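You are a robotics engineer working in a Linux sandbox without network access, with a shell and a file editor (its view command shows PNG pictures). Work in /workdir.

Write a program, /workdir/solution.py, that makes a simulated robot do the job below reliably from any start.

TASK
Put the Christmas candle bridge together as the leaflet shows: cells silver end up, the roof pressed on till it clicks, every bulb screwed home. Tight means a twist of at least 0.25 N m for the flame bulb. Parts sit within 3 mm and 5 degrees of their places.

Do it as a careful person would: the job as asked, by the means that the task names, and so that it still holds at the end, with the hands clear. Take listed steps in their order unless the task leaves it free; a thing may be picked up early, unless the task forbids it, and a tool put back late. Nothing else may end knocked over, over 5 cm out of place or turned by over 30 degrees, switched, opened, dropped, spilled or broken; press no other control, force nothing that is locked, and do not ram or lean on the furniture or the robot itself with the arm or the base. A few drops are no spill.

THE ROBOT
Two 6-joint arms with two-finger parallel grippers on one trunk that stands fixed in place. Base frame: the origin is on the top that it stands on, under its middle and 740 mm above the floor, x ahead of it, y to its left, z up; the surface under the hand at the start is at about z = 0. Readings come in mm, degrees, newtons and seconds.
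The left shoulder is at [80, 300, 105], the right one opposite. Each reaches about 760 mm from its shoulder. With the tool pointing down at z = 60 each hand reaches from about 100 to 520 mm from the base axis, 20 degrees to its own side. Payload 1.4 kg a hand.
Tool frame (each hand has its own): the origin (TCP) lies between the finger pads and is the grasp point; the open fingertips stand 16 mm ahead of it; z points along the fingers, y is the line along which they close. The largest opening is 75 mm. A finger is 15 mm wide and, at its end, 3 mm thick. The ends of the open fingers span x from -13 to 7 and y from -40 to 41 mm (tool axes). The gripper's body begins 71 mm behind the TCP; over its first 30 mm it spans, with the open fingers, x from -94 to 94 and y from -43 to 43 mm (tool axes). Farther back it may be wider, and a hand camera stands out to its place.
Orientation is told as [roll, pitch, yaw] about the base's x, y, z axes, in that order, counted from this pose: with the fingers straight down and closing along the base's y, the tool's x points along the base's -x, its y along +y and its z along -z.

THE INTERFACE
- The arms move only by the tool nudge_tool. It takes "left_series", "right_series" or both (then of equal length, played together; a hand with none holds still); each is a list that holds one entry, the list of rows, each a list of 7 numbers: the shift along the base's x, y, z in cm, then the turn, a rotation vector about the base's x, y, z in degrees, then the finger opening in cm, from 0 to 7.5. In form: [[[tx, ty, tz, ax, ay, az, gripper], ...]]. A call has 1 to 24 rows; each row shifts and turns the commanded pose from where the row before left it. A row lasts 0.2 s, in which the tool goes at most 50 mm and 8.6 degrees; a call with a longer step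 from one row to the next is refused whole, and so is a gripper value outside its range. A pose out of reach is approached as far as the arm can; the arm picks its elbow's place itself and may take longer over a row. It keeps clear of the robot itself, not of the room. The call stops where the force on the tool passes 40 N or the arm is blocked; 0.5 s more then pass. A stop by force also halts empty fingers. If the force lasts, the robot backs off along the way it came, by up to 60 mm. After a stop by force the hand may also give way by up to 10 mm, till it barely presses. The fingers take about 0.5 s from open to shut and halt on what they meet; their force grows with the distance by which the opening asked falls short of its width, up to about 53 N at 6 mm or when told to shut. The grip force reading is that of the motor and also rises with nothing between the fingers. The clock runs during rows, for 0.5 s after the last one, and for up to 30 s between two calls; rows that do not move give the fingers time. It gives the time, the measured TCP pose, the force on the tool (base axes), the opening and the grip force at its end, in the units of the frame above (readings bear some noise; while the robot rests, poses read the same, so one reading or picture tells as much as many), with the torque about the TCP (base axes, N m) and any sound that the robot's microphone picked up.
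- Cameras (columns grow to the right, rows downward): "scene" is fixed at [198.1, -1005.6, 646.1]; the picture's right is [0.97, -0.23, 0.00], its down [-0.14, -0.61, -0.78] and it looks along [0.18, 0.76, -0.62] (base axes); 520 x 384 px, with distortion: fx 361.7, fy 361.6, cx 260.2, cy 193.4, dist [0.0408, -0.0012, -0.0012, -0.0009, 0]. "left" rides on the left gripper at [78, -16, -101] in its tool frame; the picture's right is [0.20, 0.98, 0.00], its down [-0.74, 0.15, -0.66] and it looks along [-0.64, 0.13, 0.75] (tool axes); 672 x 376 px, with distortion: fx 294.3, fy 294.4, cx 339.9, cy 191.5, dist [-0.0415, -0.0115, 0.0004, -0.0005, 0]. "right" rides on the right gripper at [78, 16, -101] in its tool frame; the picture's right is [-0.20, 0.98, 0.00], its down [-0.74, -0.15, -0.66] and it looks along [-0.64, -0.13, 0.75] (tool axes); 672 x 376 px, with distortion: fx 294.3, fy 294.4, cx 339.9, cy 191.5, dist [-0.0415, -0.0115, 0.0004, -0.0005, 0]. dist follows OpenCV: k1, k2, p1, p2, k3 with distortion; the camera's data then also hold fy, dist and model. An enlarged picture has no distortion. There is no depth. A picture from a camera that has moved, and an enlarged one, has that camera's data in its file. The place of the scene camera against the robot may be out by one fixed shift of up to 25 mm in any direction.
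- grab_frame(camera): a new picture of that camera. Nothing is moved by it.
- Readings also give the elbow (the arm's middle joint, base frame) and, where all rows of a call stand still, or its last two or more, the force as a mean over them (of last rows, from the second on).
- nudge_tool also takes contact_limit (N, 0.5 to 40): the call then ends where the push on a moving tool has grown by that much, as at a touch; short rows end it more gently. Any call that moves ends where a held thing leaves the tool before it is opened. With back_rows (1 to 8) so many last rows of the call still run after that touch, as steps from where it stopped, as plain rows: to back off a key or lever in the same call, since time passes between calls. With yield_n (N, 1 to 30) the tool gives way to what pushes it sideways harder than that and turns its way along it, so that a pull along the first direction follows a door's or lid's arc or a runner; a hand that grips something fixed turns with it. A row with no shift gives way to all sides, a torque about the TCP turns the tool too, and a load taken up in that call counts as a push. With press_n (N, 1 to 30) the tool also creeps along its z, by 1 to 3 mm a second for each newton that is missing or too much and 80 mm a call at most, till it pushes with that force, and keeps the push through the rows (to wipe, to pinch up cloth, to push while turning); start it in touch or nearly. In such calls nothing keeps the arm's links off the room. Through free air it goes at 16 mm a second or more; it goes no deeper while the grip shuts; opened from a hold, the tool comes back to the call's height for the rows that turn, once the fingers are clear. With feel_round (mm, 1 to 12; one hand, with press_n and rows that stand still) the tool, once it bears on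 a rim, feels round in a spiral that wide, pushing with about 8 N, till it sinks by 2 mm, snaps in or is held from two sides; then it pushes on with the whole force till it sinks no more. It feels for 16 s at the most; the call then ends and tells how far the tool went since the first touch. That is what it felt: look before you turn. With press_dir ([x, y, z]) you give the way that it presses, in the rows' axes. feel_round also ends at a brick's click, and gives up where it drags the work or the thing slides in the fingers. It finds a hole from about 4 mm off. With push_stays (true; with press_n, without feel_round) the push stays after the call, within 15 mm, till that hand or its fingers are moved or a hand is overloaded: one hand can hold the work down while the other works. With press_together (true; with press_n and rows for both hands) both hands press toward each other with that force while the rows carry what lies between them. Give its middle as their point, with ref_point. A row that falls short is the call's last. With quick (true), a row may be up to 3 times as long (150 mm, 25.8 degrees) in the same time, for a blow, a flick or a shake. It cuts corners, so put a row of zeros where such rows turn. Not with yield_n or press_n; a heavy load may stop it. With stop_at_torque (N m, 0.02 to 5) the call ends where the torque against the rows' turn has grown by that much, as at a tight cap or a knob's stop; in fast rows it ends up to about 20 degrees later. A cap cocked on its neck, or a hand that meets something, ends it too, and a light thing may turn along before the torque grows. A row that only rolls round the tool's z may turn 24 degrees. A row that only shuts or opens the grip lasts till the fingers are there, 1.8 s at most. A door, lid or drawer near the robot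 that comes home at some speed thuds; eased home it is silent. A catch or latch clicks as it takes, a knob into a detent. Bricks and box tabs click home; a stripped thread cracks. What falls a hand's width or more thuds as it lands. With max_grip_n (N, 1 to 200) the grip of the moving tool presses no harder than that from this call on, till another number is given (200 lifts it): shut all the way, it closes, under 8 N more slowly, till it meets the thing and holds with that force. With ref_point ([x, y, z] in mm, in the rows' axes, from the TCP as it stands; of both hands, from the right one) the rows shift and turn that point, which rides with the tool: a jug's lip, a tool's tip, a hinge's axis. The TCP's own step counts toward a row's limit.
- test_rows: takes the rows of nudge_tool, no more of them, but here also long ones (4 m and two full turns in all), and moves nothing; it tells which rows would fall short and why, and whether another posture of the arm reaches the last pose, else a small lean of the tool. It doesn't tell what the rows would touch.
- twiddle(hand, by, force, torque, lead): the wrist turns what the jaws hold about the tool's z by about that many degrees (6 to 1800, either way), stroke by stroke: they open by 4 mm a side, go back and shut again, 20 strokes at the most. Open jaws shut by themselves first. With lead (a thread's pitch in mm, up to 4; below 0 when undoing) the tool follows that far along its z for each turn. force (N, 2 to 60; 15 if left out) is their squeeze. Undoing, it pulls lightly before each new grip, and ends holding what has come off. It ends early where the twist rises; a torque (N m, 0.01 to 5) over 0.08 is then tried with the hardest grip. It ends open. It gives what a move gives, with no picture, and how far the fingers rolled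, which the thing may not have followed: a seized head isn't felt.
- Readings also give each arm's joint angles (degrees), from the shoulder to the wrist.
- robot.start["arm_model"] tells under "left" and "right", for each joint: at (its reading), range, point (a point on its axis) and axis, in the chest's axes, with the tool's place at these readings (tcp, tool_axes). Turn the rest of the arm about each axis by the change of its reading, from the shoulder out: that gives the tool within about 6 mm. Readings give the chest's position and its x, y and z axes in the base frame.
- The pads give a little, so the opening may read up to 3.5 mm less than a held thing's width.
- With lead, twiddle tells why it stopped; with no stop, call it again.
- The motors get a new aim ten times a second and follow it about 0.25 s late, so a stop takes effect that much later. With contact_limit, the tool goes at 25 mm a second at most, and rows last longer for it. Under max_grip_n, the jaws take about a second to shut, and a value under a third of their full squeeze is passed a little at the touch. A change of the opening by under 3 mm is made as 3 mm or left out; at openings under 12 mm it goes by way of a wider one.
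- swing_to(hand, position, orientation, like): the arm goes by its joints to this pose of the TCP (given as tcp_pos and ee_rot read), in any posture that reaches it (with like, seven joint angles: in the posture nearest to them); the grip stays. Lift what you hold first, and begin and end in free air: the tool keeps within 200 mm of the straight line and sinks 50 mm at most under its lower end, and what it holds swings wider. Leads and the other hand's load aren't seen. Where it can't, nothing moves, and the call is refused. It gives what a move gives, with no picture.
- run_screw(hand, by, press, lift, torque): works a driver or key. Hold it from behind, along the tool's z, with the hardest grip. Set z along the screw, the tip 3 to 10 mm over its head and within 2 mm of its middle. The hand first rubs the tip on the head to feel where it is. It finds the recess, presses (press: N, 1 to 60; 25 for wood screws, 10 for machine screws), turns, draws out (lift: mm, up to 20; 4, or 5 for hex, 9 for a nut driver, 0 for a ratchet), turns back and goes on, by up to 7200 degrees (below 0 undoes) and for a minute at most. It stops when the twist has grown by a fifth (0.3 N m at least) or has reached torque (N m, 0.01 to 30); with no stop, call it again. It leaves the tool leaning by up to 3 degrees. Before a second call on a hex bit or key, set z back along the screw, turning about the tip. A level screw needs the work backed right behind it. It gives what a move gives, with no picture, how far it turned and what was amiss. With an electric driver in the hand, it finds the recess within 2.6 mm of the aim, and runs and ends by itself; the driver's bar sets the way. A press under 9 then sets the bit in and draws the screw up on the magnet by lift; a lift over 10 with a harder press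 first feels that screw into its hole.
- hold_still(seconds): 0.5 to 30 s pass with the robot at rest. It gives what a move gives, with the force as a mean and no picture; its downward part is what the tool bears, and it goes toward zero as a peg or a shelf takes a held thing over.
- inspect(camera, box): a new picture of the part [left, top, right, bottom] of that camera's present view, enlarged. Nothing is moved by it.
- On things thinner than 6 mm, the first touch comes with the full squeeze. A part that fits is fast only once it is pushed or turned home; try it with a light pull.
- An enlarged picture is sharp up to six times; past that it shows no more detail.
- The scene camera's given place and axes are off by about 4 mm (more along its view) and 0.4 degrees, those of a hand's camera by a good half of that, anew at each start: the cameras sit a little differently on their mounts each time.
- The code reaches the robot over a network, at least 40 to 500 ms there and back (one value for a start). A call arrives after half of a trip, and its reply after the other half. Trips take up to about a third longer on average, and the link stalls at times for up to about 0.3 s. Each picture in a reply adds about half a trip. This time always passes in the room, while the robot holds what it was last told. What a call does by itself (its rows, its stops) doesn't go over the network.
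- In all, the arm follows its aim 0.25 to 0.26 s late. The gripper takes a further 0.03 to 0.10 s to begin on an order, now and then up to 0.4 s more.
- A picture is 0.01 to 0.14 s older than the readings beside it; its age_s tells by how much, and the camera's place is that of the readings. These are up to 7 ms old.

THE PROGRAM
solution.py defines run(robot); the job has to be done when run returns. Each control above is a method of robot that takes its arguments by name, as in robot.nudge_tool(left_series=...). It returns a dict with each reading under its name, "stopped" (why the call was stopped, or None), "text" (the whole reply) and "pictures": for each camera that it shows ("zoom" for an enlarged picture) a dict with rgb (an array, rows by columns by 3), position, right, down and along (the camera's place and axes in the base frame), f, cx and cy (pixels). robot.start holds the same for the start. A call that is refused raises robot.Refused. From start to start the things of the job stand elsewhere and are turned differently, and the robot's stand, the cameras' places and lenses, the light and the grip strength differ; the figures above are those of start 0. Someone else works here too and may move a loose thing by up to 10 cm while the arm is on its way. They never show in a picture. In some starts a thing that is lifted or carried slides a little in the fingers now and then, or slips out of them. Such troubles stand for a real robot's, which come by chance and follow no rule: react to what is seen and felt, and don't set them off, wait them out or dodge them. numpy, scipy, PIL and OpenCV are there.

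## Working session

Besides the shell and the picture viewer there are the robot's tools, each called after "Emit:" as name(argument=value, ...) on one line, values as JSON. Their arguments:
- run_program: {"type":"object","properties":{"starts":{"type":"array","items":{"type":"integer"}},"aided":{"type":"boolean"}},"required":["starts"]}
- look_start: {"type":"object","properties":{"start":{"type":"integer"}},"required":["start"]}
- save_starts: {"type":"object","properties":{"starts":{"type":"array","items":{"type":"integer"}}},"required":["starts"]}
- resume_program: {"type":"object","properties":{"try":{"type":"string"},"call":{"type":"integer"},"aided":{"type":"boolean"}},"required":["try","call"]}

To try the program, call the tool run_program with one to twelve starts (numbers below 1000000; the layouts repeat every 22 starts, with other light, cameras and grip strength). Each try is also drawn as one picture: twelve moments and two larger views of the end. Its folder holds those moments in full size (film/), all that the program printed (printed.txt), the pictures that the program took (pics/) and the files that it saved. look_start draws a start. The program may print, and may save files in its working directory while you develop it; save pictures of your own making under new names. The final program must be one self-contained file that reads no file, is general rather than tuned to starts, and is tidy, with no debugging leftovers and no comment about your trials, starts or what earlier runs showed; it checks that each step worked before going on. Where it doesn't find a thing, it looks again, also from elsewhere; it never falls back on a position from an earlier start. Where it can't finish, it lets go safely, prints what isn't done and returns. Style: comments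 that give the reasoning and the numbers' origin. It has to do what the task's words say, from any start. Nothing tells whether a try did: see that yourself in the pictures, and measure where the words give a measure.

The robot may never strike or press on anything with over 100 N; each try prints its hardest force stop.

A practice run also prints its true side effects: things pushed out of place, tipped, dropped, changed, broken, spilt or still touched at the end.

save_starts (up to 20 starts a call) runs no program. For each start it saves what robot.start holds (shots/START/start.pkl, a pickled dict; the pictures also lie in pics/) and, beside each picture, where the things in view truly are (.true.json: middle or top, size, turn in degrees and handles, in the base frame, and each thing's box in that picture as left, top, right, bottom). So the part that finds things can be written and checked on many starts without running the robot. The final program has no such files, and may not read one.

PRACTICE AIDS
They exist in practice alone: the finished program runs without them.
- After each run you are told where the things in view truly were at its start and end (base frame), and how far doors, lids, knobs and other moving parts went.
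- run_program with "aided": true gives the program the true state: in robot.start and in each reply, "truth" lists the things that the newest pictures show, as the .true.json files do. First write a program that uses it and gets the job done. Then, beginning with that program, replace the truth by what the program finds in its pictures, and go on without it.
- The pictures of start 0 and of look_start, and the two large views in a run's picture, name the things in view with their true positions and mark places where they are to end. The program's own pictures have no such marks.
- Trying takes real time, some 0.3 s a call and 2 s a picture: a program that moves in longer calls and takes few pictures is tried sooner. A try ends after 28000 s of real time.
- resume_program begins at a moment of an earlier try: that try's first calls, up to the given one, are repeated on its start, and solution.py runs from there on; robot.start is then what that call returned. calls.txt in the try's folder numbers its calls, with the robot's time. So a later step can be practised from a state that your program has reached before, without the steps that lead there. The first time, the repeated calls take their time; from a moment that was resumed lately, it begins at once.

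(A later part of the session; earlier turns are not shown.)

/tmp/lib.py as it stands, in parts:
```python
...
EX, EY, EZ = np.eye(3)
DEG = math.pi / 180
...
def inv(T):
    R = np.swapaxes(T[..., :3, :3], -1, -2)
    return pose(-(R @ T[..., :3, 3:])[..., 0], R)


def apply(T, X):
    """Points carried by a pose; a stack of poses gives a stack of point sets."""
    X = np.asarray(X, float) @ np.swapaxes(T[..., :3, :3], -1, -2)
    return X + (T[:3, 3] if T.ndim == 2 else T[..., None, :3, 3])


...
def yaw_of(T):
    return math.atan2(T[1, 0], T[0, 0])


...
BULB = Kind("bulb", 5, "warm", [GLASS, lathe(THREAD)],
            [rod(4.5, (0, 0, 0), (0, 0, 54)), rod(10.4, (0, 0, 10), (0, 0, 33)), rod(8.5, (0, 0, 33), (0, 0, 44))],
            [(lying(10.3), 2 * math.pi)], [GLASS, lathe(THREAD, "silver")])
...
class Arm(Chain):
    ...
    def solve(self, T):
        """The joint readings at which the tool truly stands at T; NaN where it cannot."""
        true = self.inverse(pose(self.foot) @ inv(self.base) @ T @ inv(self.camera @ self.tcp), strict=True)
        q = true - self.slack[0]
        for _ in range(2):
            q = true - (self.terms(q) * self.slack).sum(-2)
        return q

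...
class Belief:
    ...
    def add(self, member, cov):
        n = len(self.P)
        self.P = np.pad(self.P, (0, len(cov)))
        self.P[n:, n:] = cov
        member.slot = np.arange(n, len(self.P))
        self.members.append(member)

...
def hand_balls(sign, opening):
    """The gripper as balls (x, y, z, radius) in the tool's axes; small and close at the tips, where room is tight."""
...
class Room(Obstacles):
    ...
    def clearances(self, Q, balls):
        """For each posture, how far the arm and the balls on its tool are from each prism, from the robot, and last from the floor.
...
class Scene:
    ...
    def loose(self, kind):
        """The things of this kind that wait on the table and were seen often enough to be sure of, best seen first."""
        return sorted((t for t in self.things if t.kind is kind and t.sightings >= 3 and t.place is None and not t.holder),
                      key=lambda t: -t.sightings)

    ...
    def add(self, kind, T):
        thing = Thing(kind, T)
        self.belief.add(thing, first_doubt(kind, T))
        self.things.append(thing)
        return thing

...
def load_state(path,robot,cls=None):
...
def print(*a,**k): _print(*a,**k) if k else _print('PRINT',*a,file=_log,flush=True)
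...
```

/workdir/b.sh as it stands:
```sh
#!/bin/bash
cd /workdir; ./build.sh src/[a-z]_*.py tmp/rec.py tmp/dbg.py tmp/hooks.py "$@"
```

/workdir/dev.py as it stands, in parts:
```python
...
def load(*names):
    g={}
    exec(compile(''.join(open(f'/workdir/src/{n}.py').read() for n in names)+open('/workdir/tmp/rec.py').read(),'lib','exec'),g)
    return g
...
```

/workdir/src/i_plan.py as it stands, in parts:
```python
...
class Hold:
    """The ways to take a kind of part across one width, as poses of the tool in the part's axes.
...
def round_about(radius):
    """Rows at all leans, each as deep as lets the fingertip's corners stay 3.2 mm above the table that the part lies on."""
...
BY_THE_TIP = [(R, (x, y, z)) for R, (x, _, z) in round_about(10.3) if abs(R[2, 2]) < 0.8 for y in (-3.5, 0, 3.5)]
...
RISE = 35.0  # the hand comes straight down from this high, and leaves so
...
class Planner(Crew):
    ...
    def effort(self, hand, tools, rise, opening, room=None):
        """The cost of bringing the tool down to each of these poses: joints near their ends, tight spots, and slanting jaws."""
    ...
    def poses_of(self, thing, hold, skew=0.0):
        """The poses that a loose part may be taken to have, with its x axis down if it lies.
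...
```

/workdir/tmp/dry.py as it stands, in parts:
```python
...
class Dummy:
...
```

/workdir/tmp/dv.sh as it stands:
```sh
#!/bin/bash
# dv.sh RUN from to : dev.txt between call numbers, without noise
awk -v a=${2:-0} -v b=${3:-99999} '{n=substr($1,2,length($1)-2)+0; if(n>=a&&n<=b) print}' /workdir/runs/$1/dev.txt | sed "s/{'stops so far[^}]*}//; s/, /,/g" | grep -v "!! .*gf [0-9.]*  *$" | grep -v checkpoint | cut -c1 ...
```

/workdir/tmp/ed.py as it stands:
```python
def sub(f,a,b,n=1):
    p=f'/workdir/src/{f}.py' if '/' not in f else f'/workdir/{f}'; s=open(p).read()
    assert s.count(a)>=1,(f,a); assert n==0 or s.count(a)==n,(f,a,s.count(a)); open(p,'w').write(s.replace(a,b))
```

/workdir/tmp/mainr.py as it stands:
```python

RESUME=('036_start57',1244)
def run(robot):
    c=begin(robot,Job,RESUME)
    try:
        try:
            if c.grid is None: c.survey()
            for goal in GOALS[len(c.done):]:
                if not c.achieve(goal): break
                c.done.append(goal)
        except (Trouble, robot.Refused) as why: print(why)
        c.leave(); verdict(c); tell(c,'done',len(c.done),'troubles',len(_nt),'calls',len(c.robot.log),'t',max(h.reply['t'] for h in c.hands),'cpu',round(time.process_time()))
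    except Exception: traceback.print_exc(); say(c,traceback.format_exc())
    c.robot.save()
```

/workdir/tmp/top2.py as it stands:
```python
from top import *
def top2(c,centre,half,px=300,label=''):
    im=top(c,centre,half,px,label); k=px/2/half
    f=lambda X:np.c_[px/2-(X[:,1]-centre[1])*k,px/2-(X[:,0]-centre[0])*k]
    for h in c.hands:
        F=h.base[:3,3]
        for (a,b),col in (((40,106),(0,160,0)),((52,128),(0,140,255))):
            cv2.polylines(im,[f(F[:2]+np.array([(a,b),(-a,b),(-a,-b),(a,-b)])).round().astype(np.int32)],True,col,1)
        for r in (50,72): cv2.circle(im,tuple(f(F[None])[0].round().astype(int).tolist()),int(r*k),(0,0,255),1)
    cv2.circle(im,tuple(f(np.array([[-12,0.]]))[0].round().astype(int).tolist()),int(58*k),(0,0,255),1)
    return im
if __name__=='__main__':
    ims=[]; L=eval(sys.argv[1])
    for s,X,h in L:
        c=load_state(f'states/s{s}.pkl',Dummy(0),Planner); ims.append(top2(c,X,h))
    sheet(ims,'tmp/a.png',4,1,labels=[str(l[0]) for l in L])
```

View /workdir/tmp/a.png

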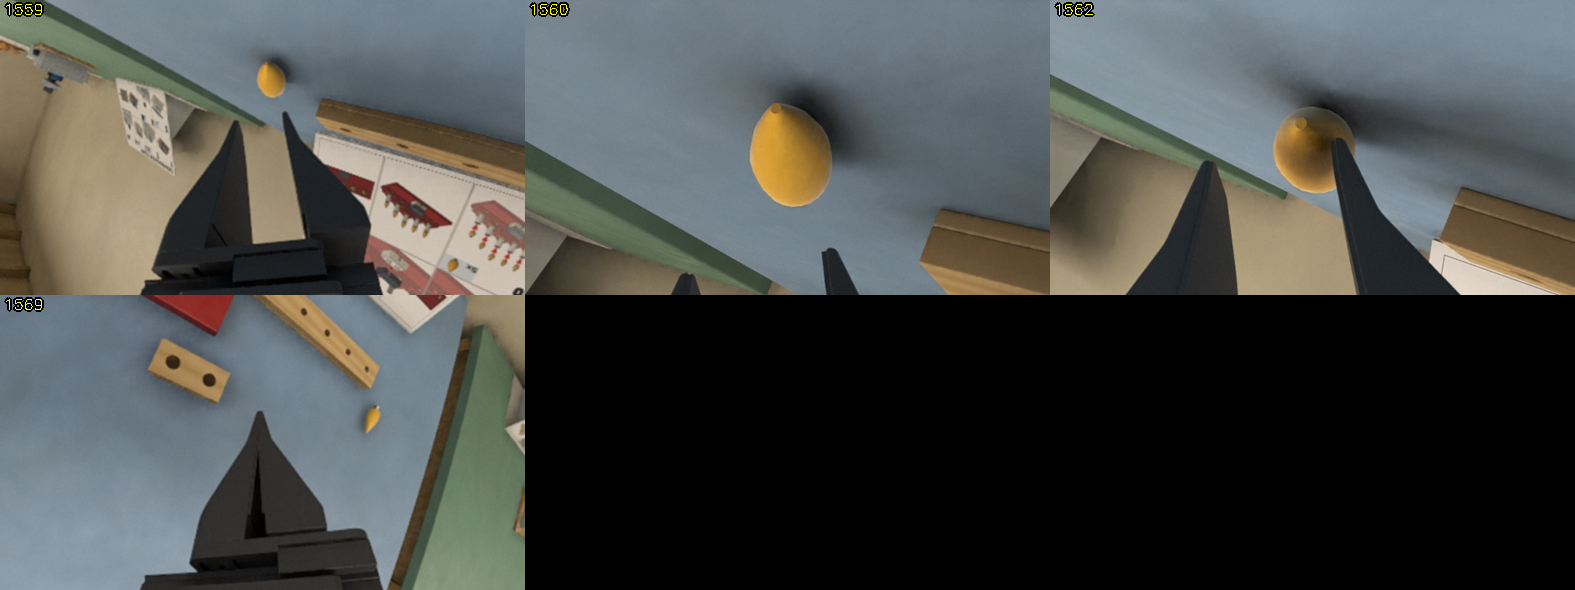

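```bash
cd /workdir && cat > tmp/far2.py <<'E'
from top2 import *
c=load_state('runs/039_start64/state1557.pkl',Dummy(0),Planner)
for t in c.things:
    if t.place is None: print(t.kind.name,apply(t.T,t.kind.centre).round(),t.T[:3,2].round(2), round(yaw_of(t.T)/DEG),t.sightings)
h=c.hands[1]; b=c.loose(BULB)[0]
room=c.room(h,[b])
for de in (1,2,3,4):
  c.dead_ends=de
  for height,width in ((24,20.6),(30,20.6),(34,20),(38,18),(43,15)):
    for extra in (12,7):
        hold=Hold(width,height,BY_THE_TIP,10,turns=36)
        tools=hold.tools(c.poses_of(b,hold))
        e=c.effort(h,tools,RISE,width+extra,room)
        if np.isfinite(e).any():
            k=np.unravel_index(e.argmin(),e.shape); T=tools[k]; q=h.solve(T)
            cl=room.clearances(q[None],hand_balls(1,width+extra))[0]
            print(de,height,extra,'cost %.1f n %d slant %.0f lean %.0f'%(e[k],np.isfinite(e).sum(),np.degrees(np.arcsin(abs(T[2,1]))),np.degrees(np.arccos(-T[2,2]))),'clear',cl.min().round(1),np.degrees(q).round(),apply(inv(hold.grips[k[1]]),hold.point).round(1))
E
./py tmp/far2.py
```

```text
bridge [ 406. -223.   77.] [0. 0. 1.] 45 79
peg strip [167.  27.  17.] [-0.  0.  1.] 46 58
bulb strip [ 661. -436.    9.] [-0. -0.  1.] 40 59
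bulb [ 700. -592.   10.] [-0.94 -0.33  0.  ] -71 44
cell block [ 448. -436.   11.] [-0.  0.  1.] 46 29
dish [ 918. -709.    4.] [ 0.12 -0.12  0.99] 0 4
2 38 7 cost 18.7 n 1 slant 30 lean 52 clear -1.0 [-26.  69.  35.  24.  77. -54.] [ 0.5  3.5 12. ]
2 43 7 cost 17.9 n 1 slant 30 lean 52 clear -0.2 [-27.  68.  39.  22.  77. -54.] [ 0.5  3.5 12. ]
3 34 7 cost 20.2 n 1 slant 30 lean 52 clear -1.5 [-26.  71.  32.  26.  77. -54.] [ 0.5  3.5 12. ]
3 38 7 cost 18.7 n 1 slant 30 lean 52 clear -1.0 [-26.  69.  35.  24.  77. -54.] [ 0.5  3.5 12. ]
3 43 12 cost 18.4 n 1 slant 30 lean 52 clear -1.5 [-27.  68.  39.  22.  77. -54.] [ 0.5  3.5 12. ]
3 43 7 cost 17.9 n 4 slant 30 lean 52 clear -0.2 [-27.  68.  39.  22.  77. -54.] [ 0.5  3.5 12. ]
4 24 7 cost 30.4 n 1 slant 40 lean 54 clear -2.8 [-22.  69.  39.  18.  89. -58.] [ 0.5  3.5 11.8]
4 30 7 cost 30.4 n 2 slant 40 lean 54 clear -2.8 [-23.  67.  43.  16.  88. -58.] [ 0.5  3.5 11.8]
4 34 12 cost 20.8 n 1 slant 30 lean 52 clear -2.7 [-26.  71.  32.  26.  77. -54.] [ 0.5  3.5 12. ]
4 34 7 cost 20.2 n 4 slant 30 lean 52 clear -1.5 [-26.  71.  32.  26.  77. -54.] [ 0.5  3.5 12. ]
4 38 12 cost 19.3 n 1 slant 30 lean 52 clear -2.2 [-26.  69.  35.  24.  77. -54.] [ 0.5  3.5 12. ]
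4 38 7 cost 18.7 n 9 slant 30 lean 52 clear -1.0 [-26.  69.  35.  24.  77. -54.] [ 0.5  3.5 12. ]
4 43 12 cost 18.4 n 4 slant 30 lean 52 clear -1.5 [-27.  68.  39.  22.  77. -54.] [ 0.5  3.5 12. ]
4 43 7 cost 17.9 n 10 slant 30 lean 52 clear -0.2 [-27.  68.  39.  22.  77. -54.] [ 0.5  3.5 12. ]
```

```bash
cd /workdir && cat > tmp/far3.py <<'E'
from top2 import *
c=load_state('runs/039_start64/state1557.pkl',Dummy(0),Planner)
h=c.hands[1]; b=c.loose(BULB)[0]
room=c.room(h,[b])
def off_centre(sh):
    return [(R, np.add(pad, (0, y, 0)) + sh * np.sign(R[0, 2]) * R[0]) for R, pad in round_about(10.3) if abs(R[2, 2]) < 0.8 for y in (-3.5, 0, 3.5)]
for de in (1,2,3,4):
  c.dead_ends=de
  for height,width in ((27,20.6),(30,20.6),(33,20)):
    for sh in (2,3.5):
      for skew in (0,12,22):
        extra=12+25*skew*DEG
        hold=Hold(width,height,off_centre(sh),10,liked=50,turns=36)
        tools=hold.tools(c.poses_of(b,hold,skew*DEG))
        e=c.effort(h,tools,RISE,width+extra,room)
        if np.isfinite(e).any():
            k=np.unravel_index(e.argmin(),e.shape); T=tools[k]; q=h.solve(T)
            cl=room.clearances(q[None],hand_balls(1,width+extra))[0]
            print(de,height,sh,skew,'cost %.1f n %d slant %.0f lean %.0f'%(e[k],np.isfinite(e).sum(),np.degrees(np.arcsin(abs(T[2,1]))),np.degrees(np.arccos(-T[2,2]))),'clear',cl.min().round(1),np.degrees(q).round(),apply(inv(hold.grips[k[1]]),hold.point).round(1))
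E
./py tmp/far3.py
```

```text
2 30 3.5 0 cost 21.2 n 1 slant 30 lean 52 clear 0.1 [-25.  72.  29.  28.  78. -53.] [ 3.   3.5 14.4]
2 33 3.5 0 cost 19.5 n 1 slant 30 lean 52 clear 0.3 [-26.  71.  32.  26.  78. -53.] [ 3.   3.5 14.4]
3 27 3.5 0 cost 21.5 n 3 slant 30 lean 52 clear -1.6 [-25.  72.  29.  27.  78. -53.] [ 3.   0.  14.4]
3 30 3.5 0 cost 20.0 n 5 slant 30 lean 52 clear -1.6 [-25.  71.  32.  26.  78. -53.] [ 3.   0.  14.4]
3 30 3.5 12 cost 21.3 n 1 slant 30 lean 52 clear -1.2 [-23.  72.  30.  26.  89. -44.] [ 3.   3.5 14.4]
3 33 2 0 cost 20.2 n 1 slant 30 lean 52 clear -1.0 [-26.  71.  32.  26.  77. -53.] [ 1.9  3.5 13.4]
3 33 3.5 0 cost 19.0 n 5 slant 30 lean 52 clear -1.5 [-25.  69.  35.  24.  78. -53.] [ 3.   0.  14.4]
3 33 3.5 12 cost 19.7 n 1 slant 30 lean 52 clear -1.0 [-23.  71.  33.  24.  89. -44.] [ 3.   3.5 14.4]
3 33 3.5 22 cost 12.3 n 1 slant 20 lean 53 clear -1.1 [-24.  72.  29.  26.  88. -31.] [ 3.2  3.5 14.4]
4 27 3.5 0 cost 21.5 n 3 slant 30 lean 52 clear -1.6 [-25.  72.  29.  27.  78. -53.] [ 3.   0.  14.4]
4 30 2 12 cost 22.0 n 1 slant 30 lean 52 clear -2.5 [-23.  72.  29.  26.  89. -44.] [ 1.9  3.5 13.4]
4 30 3.5 0 cost 20.0 n 5 slant 30 lean 52 clear -1.6 [-25.  71.  32.  26.  78. -53.] [ 3.   0.  14.4]
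4 30 3.5 12 cost 21.3 n 1 slant 30 lean 52 clear -1.2 [-23.  72.  30.  26.  89. -44.] [ 3.   3.5 14.4]
4 33 2 0 cost 19.8 n 5 slant 30 lean 52 clear -2.8 [-26.  70.  35.  24.  78. -53.] [ 1.9  0.  13.4]
4 33 2 12 cost 20.3 n 1 slant 30 lean 52 clear -2.3 [-23.  71.  32.  24.  89. -44.] [ 1.9  3.5 13.4]
4 33 2 22 cost 12.9 n 1 slant 20 lean 53 clear -2.5 [-24.  72.  29.  26.  88. -31.] [ 2.   3.5 13.4]
4 33 3.5 0 cost 19.0 n 5 slant 30 lean 52 clear -1.5 [-25.  69.  35.  24.  78. -53.] [ 3.   0.  14.4]
4 33 3.5 12 cost 13.1 n 3 slant 20 lean 53 clear -2.3 [-26.  72.  29.  27.  78. -39.] [ 3.2  0.  14.4]
4 33 3.5 22 cost 11.7 n 2 slant 20 lean 53 clear -2.3 [-24.  71.  31.  25.  88. -31.] [ 3.2  0.  14.4]
```

```bash
cd /workdir && cat > tmp/e1.py <<'E'
from ed import sub
sub('i_plan','''END_TO_END = [''','''def off_centre(shallower):
    """Rows for a bulb in a tight spot, with one finger close to the glass; shallower ones keep slanting jaws off the table."""
    return [(R, pad + y * EY + shallower * np.sign(R[0, 2]) * R[0])
            for R, pad in round_about(10.3) if abs(R[2, 2]) < 0.8 for y in (-3.5, 0, 3.5)]


END_TO_END = [''')
sub('i_plan','''# A bulb that lies against something leaves a gap beside its tip; the hand may come off centre, to fit a finger in there.
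BY_THE_TIP = [(R, (x, y, z)) for R, (x, _, z) in round_about(10.3) if abs(R[2, 2]) < 0.8 for y in (-3.5, 0, 3.5)]
''','''# A bulb that lies against something leaves a gap beside its tip, but hard jaws squeeze that cone out, so it is the last resort.
''')
sub('i_plan','''                Hold(15, 43, BY_THE_TIP, 10, cost=3)]}''','''                Hold(20, 33, off_centre(3.5), 15, cost=3), Hold(15, 43, off_centre(0), 7, cost=5)]}''')
E
./py tmp/e1.py && sed -i "s/^RESUME=.*/RESUME=('039_start64',1539)/" tmp/mainr.py && ./b.sh tmp/mainr.py && ./py tmp/dry3.py 20 && grep -E "take|TROUBLE|done" /tmp/dry/dev.txt | grep -v taken | tail -18 | cut -c1-150
```

```text
done 18 troubles 5 calls 460 t 1 cpu 49
[166] take sleeve left [-50.0, 62.0, -0.0] tilt 0 lean 50 w 21.6
[183] take sleeve right [103.0, -187.0, 0.0] tilt 0 lean 0 w 21.6
[195] take sleeve right [284.0, 20.0, 4.0] tilt 0 lean 35 w 21.6
[208] take bulb right [341.0, -310.0, 10.0] tilt 90 lean 70 w 20.6
[244] take bulb right [561.0, -415.0, 11.0] tilt 90 lean -75 w 20.6
[254] take bulb left [320.0, 150.0, 19.0] tilt 90 lean 50 w 20.6
[298] take bulb right [749.0, -404.0, 11.0] tilt 90 lean -45 w 20
[310] take bulb right [-120.0, -51.0, 14.0] tilt 90 lean 55 w 20.6
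[346] TROUBLE no bulb can be reached ['achieve', 'attempt', 'fetch', 'plan']
[350] TROUBLE no bulb can be reached ['achieve', 'attempt', 'fetch', 'plan']
[352] take bulb right [728.0, -581.0, 10.0] tilt 90 lean -45 w 20
[364] take bulb left [390.0, 122.0, 14.0] tilt 90 lean 55 w 20.6
[404] TROUBLE no bulb can be reached ['achieve', 'attempt', 'fetch', 'plan']
[409] TROUBLE no bulb can be reached ['achieve', 'attempt', 'fetch', 'plan']
[412] TROUBLE no bulb can be reached ['achieve', 'attempt', 'fetch', 'plan']
[414] take bulb right [656.0, -374.0, 10.0] tilt 90 lean 131 w 54
[426] take bulb right [304.0, -342.0, 15.0] tilt 90 lean 55 w 20.6
[460] done 18 troubles 5 calls 460 t 1 cpu 49
```

Emit:
resume_program(try="039_start64", call=1539, aided=true)

```text
start 64: the program ran to its end; ended at 2390 s after 156 calls; force stops 0; side effects: none; picture: runs/040_start64/film.png
truly, at the start (base frame, mm): drip dish middle [135.0, 219.0, 6.0], turned 105.0 degrees; candle sleeve middle [13.0, -134.0, 31.0], turned -47.0 degrees; drip dish middle [208.0, -275.0, 6.0], turned -172.0 degrees; drip dish middle [138.0, -125.0, 6.0], turned -125.0 degrees; candle sleeve middle [15.0, 105.0, 31.0], turned 41.0 degrees; drip dish middle [311.0, 178.0, 6.0], turned -83.0 degrees; candle sleeve middle [107.0, -42.0, 31.0], turned 69.0 degrees; drip dish middle [320.0, -300.0, 6.0], turned 130.0 degrees; candle sleeve middle [105.0, -189.0, 31.0], turned 59.0 degrees; green cell middle [163.0, -347.0, 25.0], turned 126.0 degrees; green cell middle [386.0, -492.0, 25.0], turned 109.0 degrees; flame bulb middle [700.0, -601.0, 10.0], turned -162.0 degrees; flame bulb middle [538.0, -408.0, 10.0], turned 147.0 degrees; flame bulb middle [355.0, -339.0, 10.0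], turned -61.0 degrees; flame bulb middle [725.0, -402.0, 10.0], turned 152.0 degrees; flame bulb middle [638.0, -363.0, 10.0], turned 134.0 degrees
truly, at the end (base frame, mm): drip dish middle [435.0, -203.0, 94.0], turned -85.0 degrees; candle sleeve middle [535.0, -306.0, 74.0], turned -69.0 degrees; drip dish middle [333.0, -101.0, 46.0], turned 82.0 degrees; candle sleeve middle [384.0, -151.0, 98.0], turned -137.0 degrees; drip dish middle [536.0, -306.0, 46.0], turned 48.0 degrees; candle sleeve middle [334.0, -101.0, 74.0], turned -38.0 degrees; drip dish middle [485.0, -255.0, 70.0], turned 159.0 degrees; candle sleeve middle [485.0, -255.0, 98.0], turned 102.0 degrees; drip dish middle [384.0, -152.0, 70.0], turned 91.0 degrees; candle sleeve middle [434.0, -203.0, 122.0], turned 43.0 degrees; flame bulb middle [434.0, -203.0, 172.0], turned -4.0 degrees; flame bulb middle [333.0, -101.0, 124.0], turned 71.0 degrees; flame bulb middle [535.0, -306.0, 124.0], turned -4.0 degrees; flame bulb middle [485.0, -254.0, 148.0], turned 90.0 degrees; flame bulb middle [384.0, -152.0, 148.0], turned -39.0 degrees; cottage roof middle [384.0, -252.0, 67.0], turned -45.0 degrees
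VERDICT ['green cell []']
done 18 troubles 2 calls 156 t 2389.3 cpu 11
```

```bash
cd /workdir && grep -vE "swing|press|sight|checkpoint|examine" runs/040_start64/dev.txt | cut -c1-170 | head -50; W=150 tmp/dv.sh 039_start64 381 560 | grep -vE "checkpoint" | head -150
```

```text
[1539] == bulb 3
[1539] choose bulb 3 1 cost inf stations
[1542] TROUBLE no bulb can be reached ['achieve', 'attempt', 'fetch', 'plan']
PRINT bulb 3: no bulb can be reached
[1543] search (array([ 517.270017  , -380.32744277,  203.8386956 ]),) {'least': 1, 'most': 6}
[1545] searched cell:0 roof:0 dish:1 sleeve:0 bulb:1 bulb strip:1 peg strip:1 cell block:1
[1545] == bulb 3
[1545] choose bulb 3 1 cost inf stations
[1548] TROUBLE no bulb can be reached ['achieve', 'attempt', 'fetch', 'plan']
PRINT bulb 3: no bulb can be reached
[1549] search (array([ 483.44680849, -494.96554114,  203.65878401]),) {'least': 1, 'most': 6}
[1551] searched cell:0 roof:0 dish:1 sleeve:0 bulb:1 bulb strip:1 peg strip:1 cell block:1
[1551] == bulb 3
[1551] choose bulb 3 1 cost 25.8 stations
[1551] take bulb right [726.0, -583.0, 10.0] tilt 90 lean -45 w 20
[1560]   astray [2.5, -1.6, 8.5, -0.5, -0.7, 0.1] F[-5.3, 2.2, 0.7] M[-0.06, -0.04, -0.02] gap 16.9 gf 10.9  
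[1561]   SLID [-1.0, -0.4, 3.0, 0.1, -5.5, 0.2]
[1561]   taken [-1.0, -3.6, 2.0, -0.6, -5.4, 0.1] 48/51 F[-5.3, 2.2, 0.7] M[-0.06, -0.04, -0.02] gap 16.9 gf 10.9  
[1561] lay [235.0, -459.0, 27.0]
[1563]   astray [-3.0, 2.2, -9.4, 0.2, -1.0, -0.1] F[0.2, -0.7, 0.1] M[0.08, -0.03, 0.03] gap 16.9 gf 10.3  
[1570] choose bulb 3 1 cost 0.1 
[1570] take bulb right [211.0, -494.0, 11.0] tilt 91 lean 55 w 20.6
[1581]   taken [0.9, 0.1, 0.5, 1.7, -0.8, 1.5] 109/109 F[1.2, -0.3, -1.9] M[-0.03, -0.02, 0.05] gap 19.8 gf 16.1  
[1581] thread bulb 3 lean 54
[1618] strokes right lean 40 stroke 120
[1625]   twist -120 F[-5.6, 1.5, 8.2] M[-0.02, 0.19, 0.06] gap 19.8 gf 31.5  
[1632]   twist -120 F[-5.4, 1.6, 8.2] M[-0.27, 0.42, 0.06] gap 19.8 gf 31.2  
[1641]   twist -120 F[-5.3, 0.6, 7.7] M[-0.08, 0.16, 0.06] gap 19.8 gf 30.4  
[1648]   twist -120 F[-4.6, 2.0, 8.7] M[-0.33, 0.33, 0.05] gap 19.8 gf 30.6  
[1655]   twist -40 F[-4.1, -2.3, 12.2] M[-0.13, -0.16, 0.08] gap 19.8 gf 30.8  
[1656]   twist -40 F[-8.5, -0.9, 9.5] M[-0.18, -0.08, 0.1] gap 19.8 gf 31.8  
[1657]   twist -40 F[-5.9, 1.3, 8.9] M[-0.08, 0.14, 0.1] gap 19.8 gf 31.8  
[1665]   twist -40 F[-3.5, -1.4, 8.6] M[-0.27, -0.11, 0.07] gap 19.8 gf 30.8  
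[1666]   twist -40 F[-4.2, 0.3, 6.3] M[-0.16, -0.11, 0.06] gap 19.8 gf 31.4  
[1667]   twist -40 F[-3.8, 0.9, 6.1] M[-0.23, 0.22, 0.04] gap 19.8 gf 30.5  
[1675]   twist -120 F[-3.4, 0.2, 6.4] M[-0.19, 0.3, 0.05] gap 19.8 gf 31.0  
[1682]   twist -40 F[-2.5, -3.1, 8.4] M[-0.18, -0.05, 0.07] gap 19.8 gf 31.6  
[1683]   twist -40 F[-3.4, -3.1, 5.1] M[0.08, 0.07, 0.57] gap 19.8 gf 31.9  
[1695] VERDICT ['green cell []']
[1695] done 18 troubles 2 calls 156 t 2389.3 cpu 11
[381]   examine dish 3 130/138 286/391 [-0.2,-0.5,1.5] [-0.2,-0.1] bridge [-1.9,0.8,-0.2]
[381] == sleeve 1
[381] choose sleeve 1 5 cost 0.1 
[381] take sleeve right [103.0,-40.0,0.0] tilt 0 lean 35 w 21.6
[391]   taken [0.3,0.2,-2.0,-0.3,0.6,0.2] 117/117 F[0.5,0.3,-1.4] M[0.0,-0.02,0.04] gap 20.9 gf 21.3  
[391] thread sleeve 1 lean 36
[394]   sight [-0.4,-0.8,9.5] tilt [1.7,0.4] 57/81 222/256 
[396]   sight [-1.3,2.0,5.0] tilt [0.2,0.6] 50/81 233/276 
[398]   sight [-0.3,0.9,5.2] tilt [-0.1,0.7] 58/83 222/262 
[400]   sight [0.4,-0.0,5.0] tilt [-0.2,0.8] 61/85 233/257 
[401]   swing [2.3,-1.6,0.0] tilt [-0.1,0.3] F[-5.3,0.3,1.7] M[-0.1,0.07,0.02] gap 20.5 gf 22.0  
[402]   swing [3.6,-1.9,-0.4] tilt [-0.4,0.0] F[-5.6,0.3,4.5] M[-0.07,0.11,0.0] gap 20.5 gf 21.5  
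[403]   sight [3.5,-2.0,0.4] tilt [-0.6,0.2] 70/86 218/244 
[404]   swing [4.2,-2.6,6.1] tilt [-1.2,0.7] F[5.0,-1.2,1.3] M[-0.01,-0.03,-0.01] gap 20.5 gf 21.6  
[405]   sight [4.0,-2.8,5.0] tilt [-0.9,0.7] 72/81 181/245 
[407]   sight [-0.1,2.0,3.1] tilt [-0.6,0.2] 61/88 226/260 
[409]   sight [-1.3,2.6,2.0] tilt [-0.5,0.0] 67/93 228/251 
[411]   sight [1.8,-3.6,9.0] tilt [-1.3,1.1] 66/78 210/247 
[413]   sight [-2.4,1.4,0.5] tilt [-0.4,-0.2] 68/93 208/244 
[415]   sight [-0.2,-1.3,4.7] tilt [-0.7,0.4] 70/84 227/253 
[417]   sight [-1.4,0.3,2.4] tilt [-0.5,0.1] 67/91 218/247 
[419]   sight [-1.4,0.3,2.3] tilt [-0.5,0.0] 68/91 228/246 
[421]   sight [-0.5,-0.6,3.8] tilt [-0.6,0.3] 58/81 232/257 
[422]   swing [-0.1,-0.9,0.0] tilt [-0.3,-0.2] F[-4.1,0.3,-2.2] M[-0.03,0.02,0.04] gap 20.5 gf 21.0  
[423]   swing [-0.1,-1.0,-0.4] tilt [-0.3,-0.2] F[2.4,-1.0,8.3] M[-0.06,0.2,-0.02] gap 20.5 gf 21.5  
[424]   sight [0.4,-0.7,0.2] tilt [-0.6,-0.0] 71/91 216/241 
[425]   swing [0.7,-1.0,6.2] tilt [-1.0,0.5] F[1.4,0.5,-0.6] M[0.0,-0.01,-0.02] gap 20.5 gf 21.9  
[426]   sight [0.3,-0.8,5.2] tilt [-0.7,0.4] 68/85 226/257 
[428]   sight [-0.7,0.8,3.6] tilt [-0.6,0.2] 69/89 222/258 
[430]   sight [-1.3,1.4,2.9] tilt [-0.5,0.1] 64/91 227/248 
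[432]   sight [-0.2,-0.0,5.3] tilt [-0.7,0.4] 63/83 230/256 
[434]   sight [-0.1,0.0,5.2] tilt [-0.8,0.4] 62/85 224/255 
[436]   sight [-1.3,1.4,2.7] tilt [-0.5,0.1] 68/92 222/251 
[438]   sight [-0.1,0.2,4.5] tilt [-0.7,0.4] 59/81 222/255 
[440]   sight [-1.5,1.3,2.0] tilt [-0.5,0.1] 68/92 226/248 
[442]   sight [-0.1,-1.0,5.1] tilt [-0.7,0.5] 72/83 226/253 
[443]   swing [-0.8,-2.0,-0.3] tilt [-0.3,-0.2] F[-5.4,1.2,-0.2] M[0.0,0.0,0.07] gap 20.5 gf 21.2  
[444]   swing [-0.2,-1.1,-0.9] tilt [-0.4,-0.4] F[0.1,-0.7,7.7] M[-0.01,0.14,0.04] gap 20.5 gf 21.6  
[445]   sight [-0.5,-1.6,-0.0] tilt [-0.6,-0.3] 73/92 216/237 
[446]   swing [-0.2,-2.2,5.4] tilt [-1.0,0.2] F[2.9,-0.8,0.1] M[0.03,-0.02,0.03] gap 20.5 gf 21.3  
[447]   sight [-0.3,-1.9,4.3] tilt [-0.8,0.0] 73/81 210/253 
[449]   sight [-2.9,1.3,2.8] tilt [-0.4,-0.4] 72/93 220/242 
[451]   sight [-2.8,1.3,2.8] tilt [-0.4,-0.3] 71/92 215/244 
[453]   sight [-0.3,-1.7,7.8] tilt [-0.9,0.3] 78/85 213/246 
[455]   sight [-1.2,-0.6,4.7] tilt [-0.5,-0.1] 58/81 219/251 
[457]   sight [-2.3,0.9,2.1] tilt [-0.2,-0.5] 72/93 214/242 
[459]   sight [-1.8,0.2,3.5] tilt [-0.3,-0.3] 74/90 222/248 
[460]   swing [-1.7,-0.4,-0.1] tilt [0.0,-0.7] F[-4.6,0.9,-2.3] M[0.04,-0.04,0.01] gap 20.5 gf 21.2  
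[461]   swing [-1.8,-0.3,-0.6] tilt [0.0,-0.7] F[0.6,0.0,5.7] M[-0.01,0.01,0.04] gap 20.5 gf 21.5  
[462]   sight [-1.7,-0.1,-0.3] tilt [-0.1,-0.7] 74/94 216/240 
[463]   swing [-2.3,0.0,4.4] tilt [-0.4,-0.3] F[2.9,-0.9,1.3] M[0.05,-0.03,0.02] gap 20.5 gf 21.4  
[464]   sight [-2.3,0.4,3.1] tilt [-0.3,-0.4] 71/90 225/258 
[466]   sight [-0.4,-0.9,5.9] tilt [-0.5,-0.0] 74/87 230/252 
[468]   sight [-1.4,2.2,2.0] tilt [-0.2,-0.6] 65/92 221/244 
[470]   sight [1.8,-1.6,6.6] tilt [-0.6,0.2] 70/83 217/245 
[472]   sight [-0.4,1.4,1.4] tilt [-0.2,-0.5] 67/91 224/245 
[474]   sight [1.9,-1.6,5.7] tilt [-0.5,0.1] 63/82 214/245 
[476]   sight [-0.7,1.5,0.5] tilt [-0.1,-0.6] 71/92 218/242 
[478]   sight [0.8,-0.2,3.5] tilt [-0.4,-0.1] 60/80 221/251 
[479]   swing [-0.1,0.2,0.2] tilt [-0.1,-0.5] F[-0.8,-0.8,1.3] M[-0.02,0.02,0.02] gap 20.5 gf 21.5  
[480]   swing [0.1,0.5,-0.5] tilt [0.0,-0.8] F[-5.2,0.4,1.6] M[-0.07,-0.01,0.01] gap 20.5 gf 21.4  
[481]   swing [0.1,0.0,-1.4] tilt [0.0,-0.8] F[-3.3,0.6,5.9] M[-0.1,0.1,-0.01] gap 20.5 gf 20.9  
[482]   sight [0.2,0.5,0.1] tilt [-0.1,-0.6] 74/94 212/237 
[483]   swing [-0.5,0.7,4.8] tilt [-0.3,-0.4] F[0.2,0.0,-2.5] M[0.01,0.01,-0.02] gap 20.2 gf 21.4  
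[484]   sight [-0.6,1.3,3.8] tilt [-0.1,-0.4] 64/85 194/259 
[486]   sight [-0.3,0.2,4.4] tilt [-0.1,-0.3] 56/78 226/255 
[488]   sight [-0.3,0.3,3.9] tilt [-0.1,-0.4] 61/81 224/254 
[490]   sight [-0.6,0.5,3.5] tilt [0.0,-0.4] 65/87 231/251 
[492]   sight [-0.6,-0.5,3.5] tilt [-0.0,-0.4] 72/90 223/251 
[493]   swing [0.9,-4.1,0.5] tilt [0.0,-0.5] F[-4.7,0.8,-3.1] M[-0.02,-0.07,-0.02] gap 20.2 gf 21.1  
[494]   swing [1.1,-3.9,0.1] tilt [-0.1,-0.5] F[-4.5,0.7,0.5] M[-0.04,0.04,0.04] gap 20.2 gf 21.4  
[495]   swing [1.1,-3.9,-0.7] tilt [0.2,-0.8] F[-5.3,-0.3,4.1] M[-0.02,0.08,0.02] gap 20.2 gf 21.5  
[496]   swing [-0.7,-1.8,4.5] tilt [-0.2,-0.4] F[-1.2,0.1,-1.7] M[0.05,0.01,0.01] gap 20.2 gf 21.2  
[497]   sight [-0.7,-1.7,3.8] tilt [-0.0,-0.4] 69/82 223/249 
[499]   sight [-1.9,-0.2,3.4] tilt [0.1,-0.5] 73/90 217/244 
[501]   sight [-1.0,-0.0,4.0] tilt [0.2,-0.5] 64/84 235/255 
[503]   sight [-0.7,0.7,3.8] tilt [0.3,-0.5] 63/83 226/255 
[504]   swing [-0.2,1.9,1.0] tilt [0.5,-0.8] F[-2.6,0.1,0.3] M[0.03,0.02,0.03] gap 20.2 gf 21.8  
[505]   swing [2.1,-0.2,-0.6] tilt [0.4,-0.9] F[-5.1,0.5,-1.1] M[-0.04,0.0,-0.01] gap 20.2 gf 21.2  
[506]   swing [1.7,-0.4,-1.0] tilt [0.5,-0.9] F[0.5,-0.1,6.2] M[-0.06,0.11,-0.01] gap 20.2 gf 21.4  
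[507]   sight [1.6,-0.5,0.3] tilt [0.3,-0.7] 70/91 214/238 
[508]   swing [0.5,1.0,6.7] tilt [-0.1,-0.2] F[0.6,-0.3,-1.0] M[0.02,0.01,-0.01] gap 20.2 gf 21.2  
[509]   sight [-0.0,1.5,5.3] tilt [0.3,-0.4] 64/83 222/259 
[511]   sight [-0.0,1.1,5.4] tilt [0.4,-0.3] 64/83 230/254 
[513]   sight [-2.1,1.1,3.5] tilt [0.7,-0.6] 68/91 218/248 
[515]   sight [-2.3,0.4,3.8] tilt [0.7,-0.5] 69/91 221/248 
[516]   swing [-3.7,0.4,0.7] tilt [0.9,-1.0] F[0.4,-0.2,0.6] M[0.04,0.04,0.06] gap 20.2 gf 21.3  
[517]   swing [-2.2,-1.5,-1.1] tilt [0.9,-1.1] F[-5.5,0.7,1.4] M[-0.01,0.03,0.01] gap 20.2 gf 21.0  
[518]   swing [-0.7,-0.2,-1.5] tilt [0.6,-1.4] F[0.6,-1.5,9.1] M[0.01,0.17,0.05] gap 20.2 gf 21.0  
[519]   sight [-1.3,-0.7,-0.4] tilt [0.4,-1.3] 74/95 212/234 
[520]   swing [-2.9,-1.9,6.4] tilt [0.2,-0.3] F[5.2,-1.7,1.0] M[0.01,-0.03,0.01] gap 20.2 gf 21.0  
[521]   sight [-3.2,-1.6,4.8] tilt [0.5,-0.5] 74/85 220/250 
[523]   sight [-0.8,-0.6,5.7] tilt [0.6,-0.3] 71/85 230/252 
[525]   sight [-0.1,0.7,4.7] tilt [0.7,-0.4] 63/82 225/254 
[527]   sight [0.6,1.1,3.5] tilt [0.8,-0.5] 58/79 221/256 
[529]   sight [1.5,0.1,3.1] tilt [0.9,-0.4] 59/78 221/251 
[531]   sight [1.5,0.0,3.1] tilt [0.9,-0.4] 59/77 222/253 
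[533]   sight [1.4,-0.3,3.7] tilt [1.0,-0.3] 62/80 231/252 
[534]   swing [1.8,-2.5,0.2] tilt [1.2,-0.6] F[-4.6,2.2,0.6] M[-0.08,0.02,0.0] gap 20.2 gf 21.1  
[535]   swing [2.4,-3.1,-0.2] tilt [1.3,-0.8] F[-4.5,0.5,2.7] M[-0.05,0.09,0.03] gap 20.2 gf 21.0  
[536]   swing [5.9,-3.6,-1.2] tilt [0.5,-0.8] F[-3.0,0.1,4.8] M[0.0,0.08,0.01] gap 20.0 gf 21.3  
[537]   sight [5.8,-3.1,-0.4] tilt [1.6,-0.4] 67/76 210/242 
[538]   swing [1.4,-1.7,4.1] tilt [2.0,-0.0] F[5.3,-2.0,1.5] M[0.03,-0.02,0.03] gap 19.8 gf 20.9  
[539]   sight [0.6,-1.7,2.8] tilt [2.6,-0.1] 69/79 213/246 
[539] TROUBLE the sleeve does not go in ['achieve','attempt','thread']
[540] lay [267.0,-337.0,51.0]
[546]   press 3 (7,) 4.9  F[-2.8,0.6,4.7] M[0.11,-0.03,0.06] gap 19.8 gf 21.9  
[549] search (array([ 528.5095983 ,-304.47020754, 159.59905936]),) {'least': 1,'most': 6}
[551] searched cell:0 roof:0 dish:0 sleeve:5 bulb:5 bulb strip:1 peg strip:1 cell block:1
[551] == sleeve 1
[551] choose sleeve 1 5 cost 0.1 
[551] take sleeve right [10.0,-134.0,-0.0] tilt 0 lean 35 w 21.6
```

```bash
cd /workdir && cat runs/03[1-79]*/dev.txt | grep -E "^PRINT" | sed -E 's/^PRINT [a-z ]+[0-9]?: //' | sort | uniq -c | sort -rn; ls -d runs/03[1-79]* | wc -l; python3 - <<'E'
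import json,glob,collections
C=collections.Counter()
for k in range(22):
    S={}
    for f in glob.glob(f'shots/{k}/pics/*.true.json'):
        for t in json.load(open(f)): S[(t['name'],tuple(t['centre']))]=t
    for t in S.values(): C[t['name'],round(t['tilt']/10)*10]+=1
for k in sorted(C): print(k,C[k])
E
```

```text
     17 no bulb can be reached
     15 the right hand was stopped: out of reach
      7 the right hand does not get to its place
      6 the sleeve does not go in
      5 the bulb is not where it was
      4 the way is out of reach
      4 the bulb does not sit in the fingers as it should
      4 the bridge is not where it was
      3 the roof is not where it was
      3 the dish does not go in
      3 no free way
      3 it does not sit in its place
      2 the right hand was stopped: it ended far from its aim
      2 the left arm was stopped on its way: out of reach
      2 the dish does not sit in the fingers as it should
      2 the dish cannot be fitted as it is held
      1 the way down to the dish is not free
      1 the way down to the bulb is not free
      1 the sleeve is not where it was
      1 the sleeve has shifted in the fingers
      1 the sleeve has left the fingers
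      1 the sleeve does not sit in the fingers as it should
      1 the right arm was stopped on its way: stopped in row 6 (right hand): the held thing left the tool; the commanded pose is now the measured one
      1 the right arm was stopped on its way: out of reach
      1 the left hand was stopped: out of reach
      1 the fingers did not close on the bulb
      1 the dish is not where it was
      1 the cell does not go in
      1 the bulb does not go in
27Traceback (most recent call last):
  File "<stdin>", line 6, in <module>
TypeError: string indices must be integers, not 'str'
```

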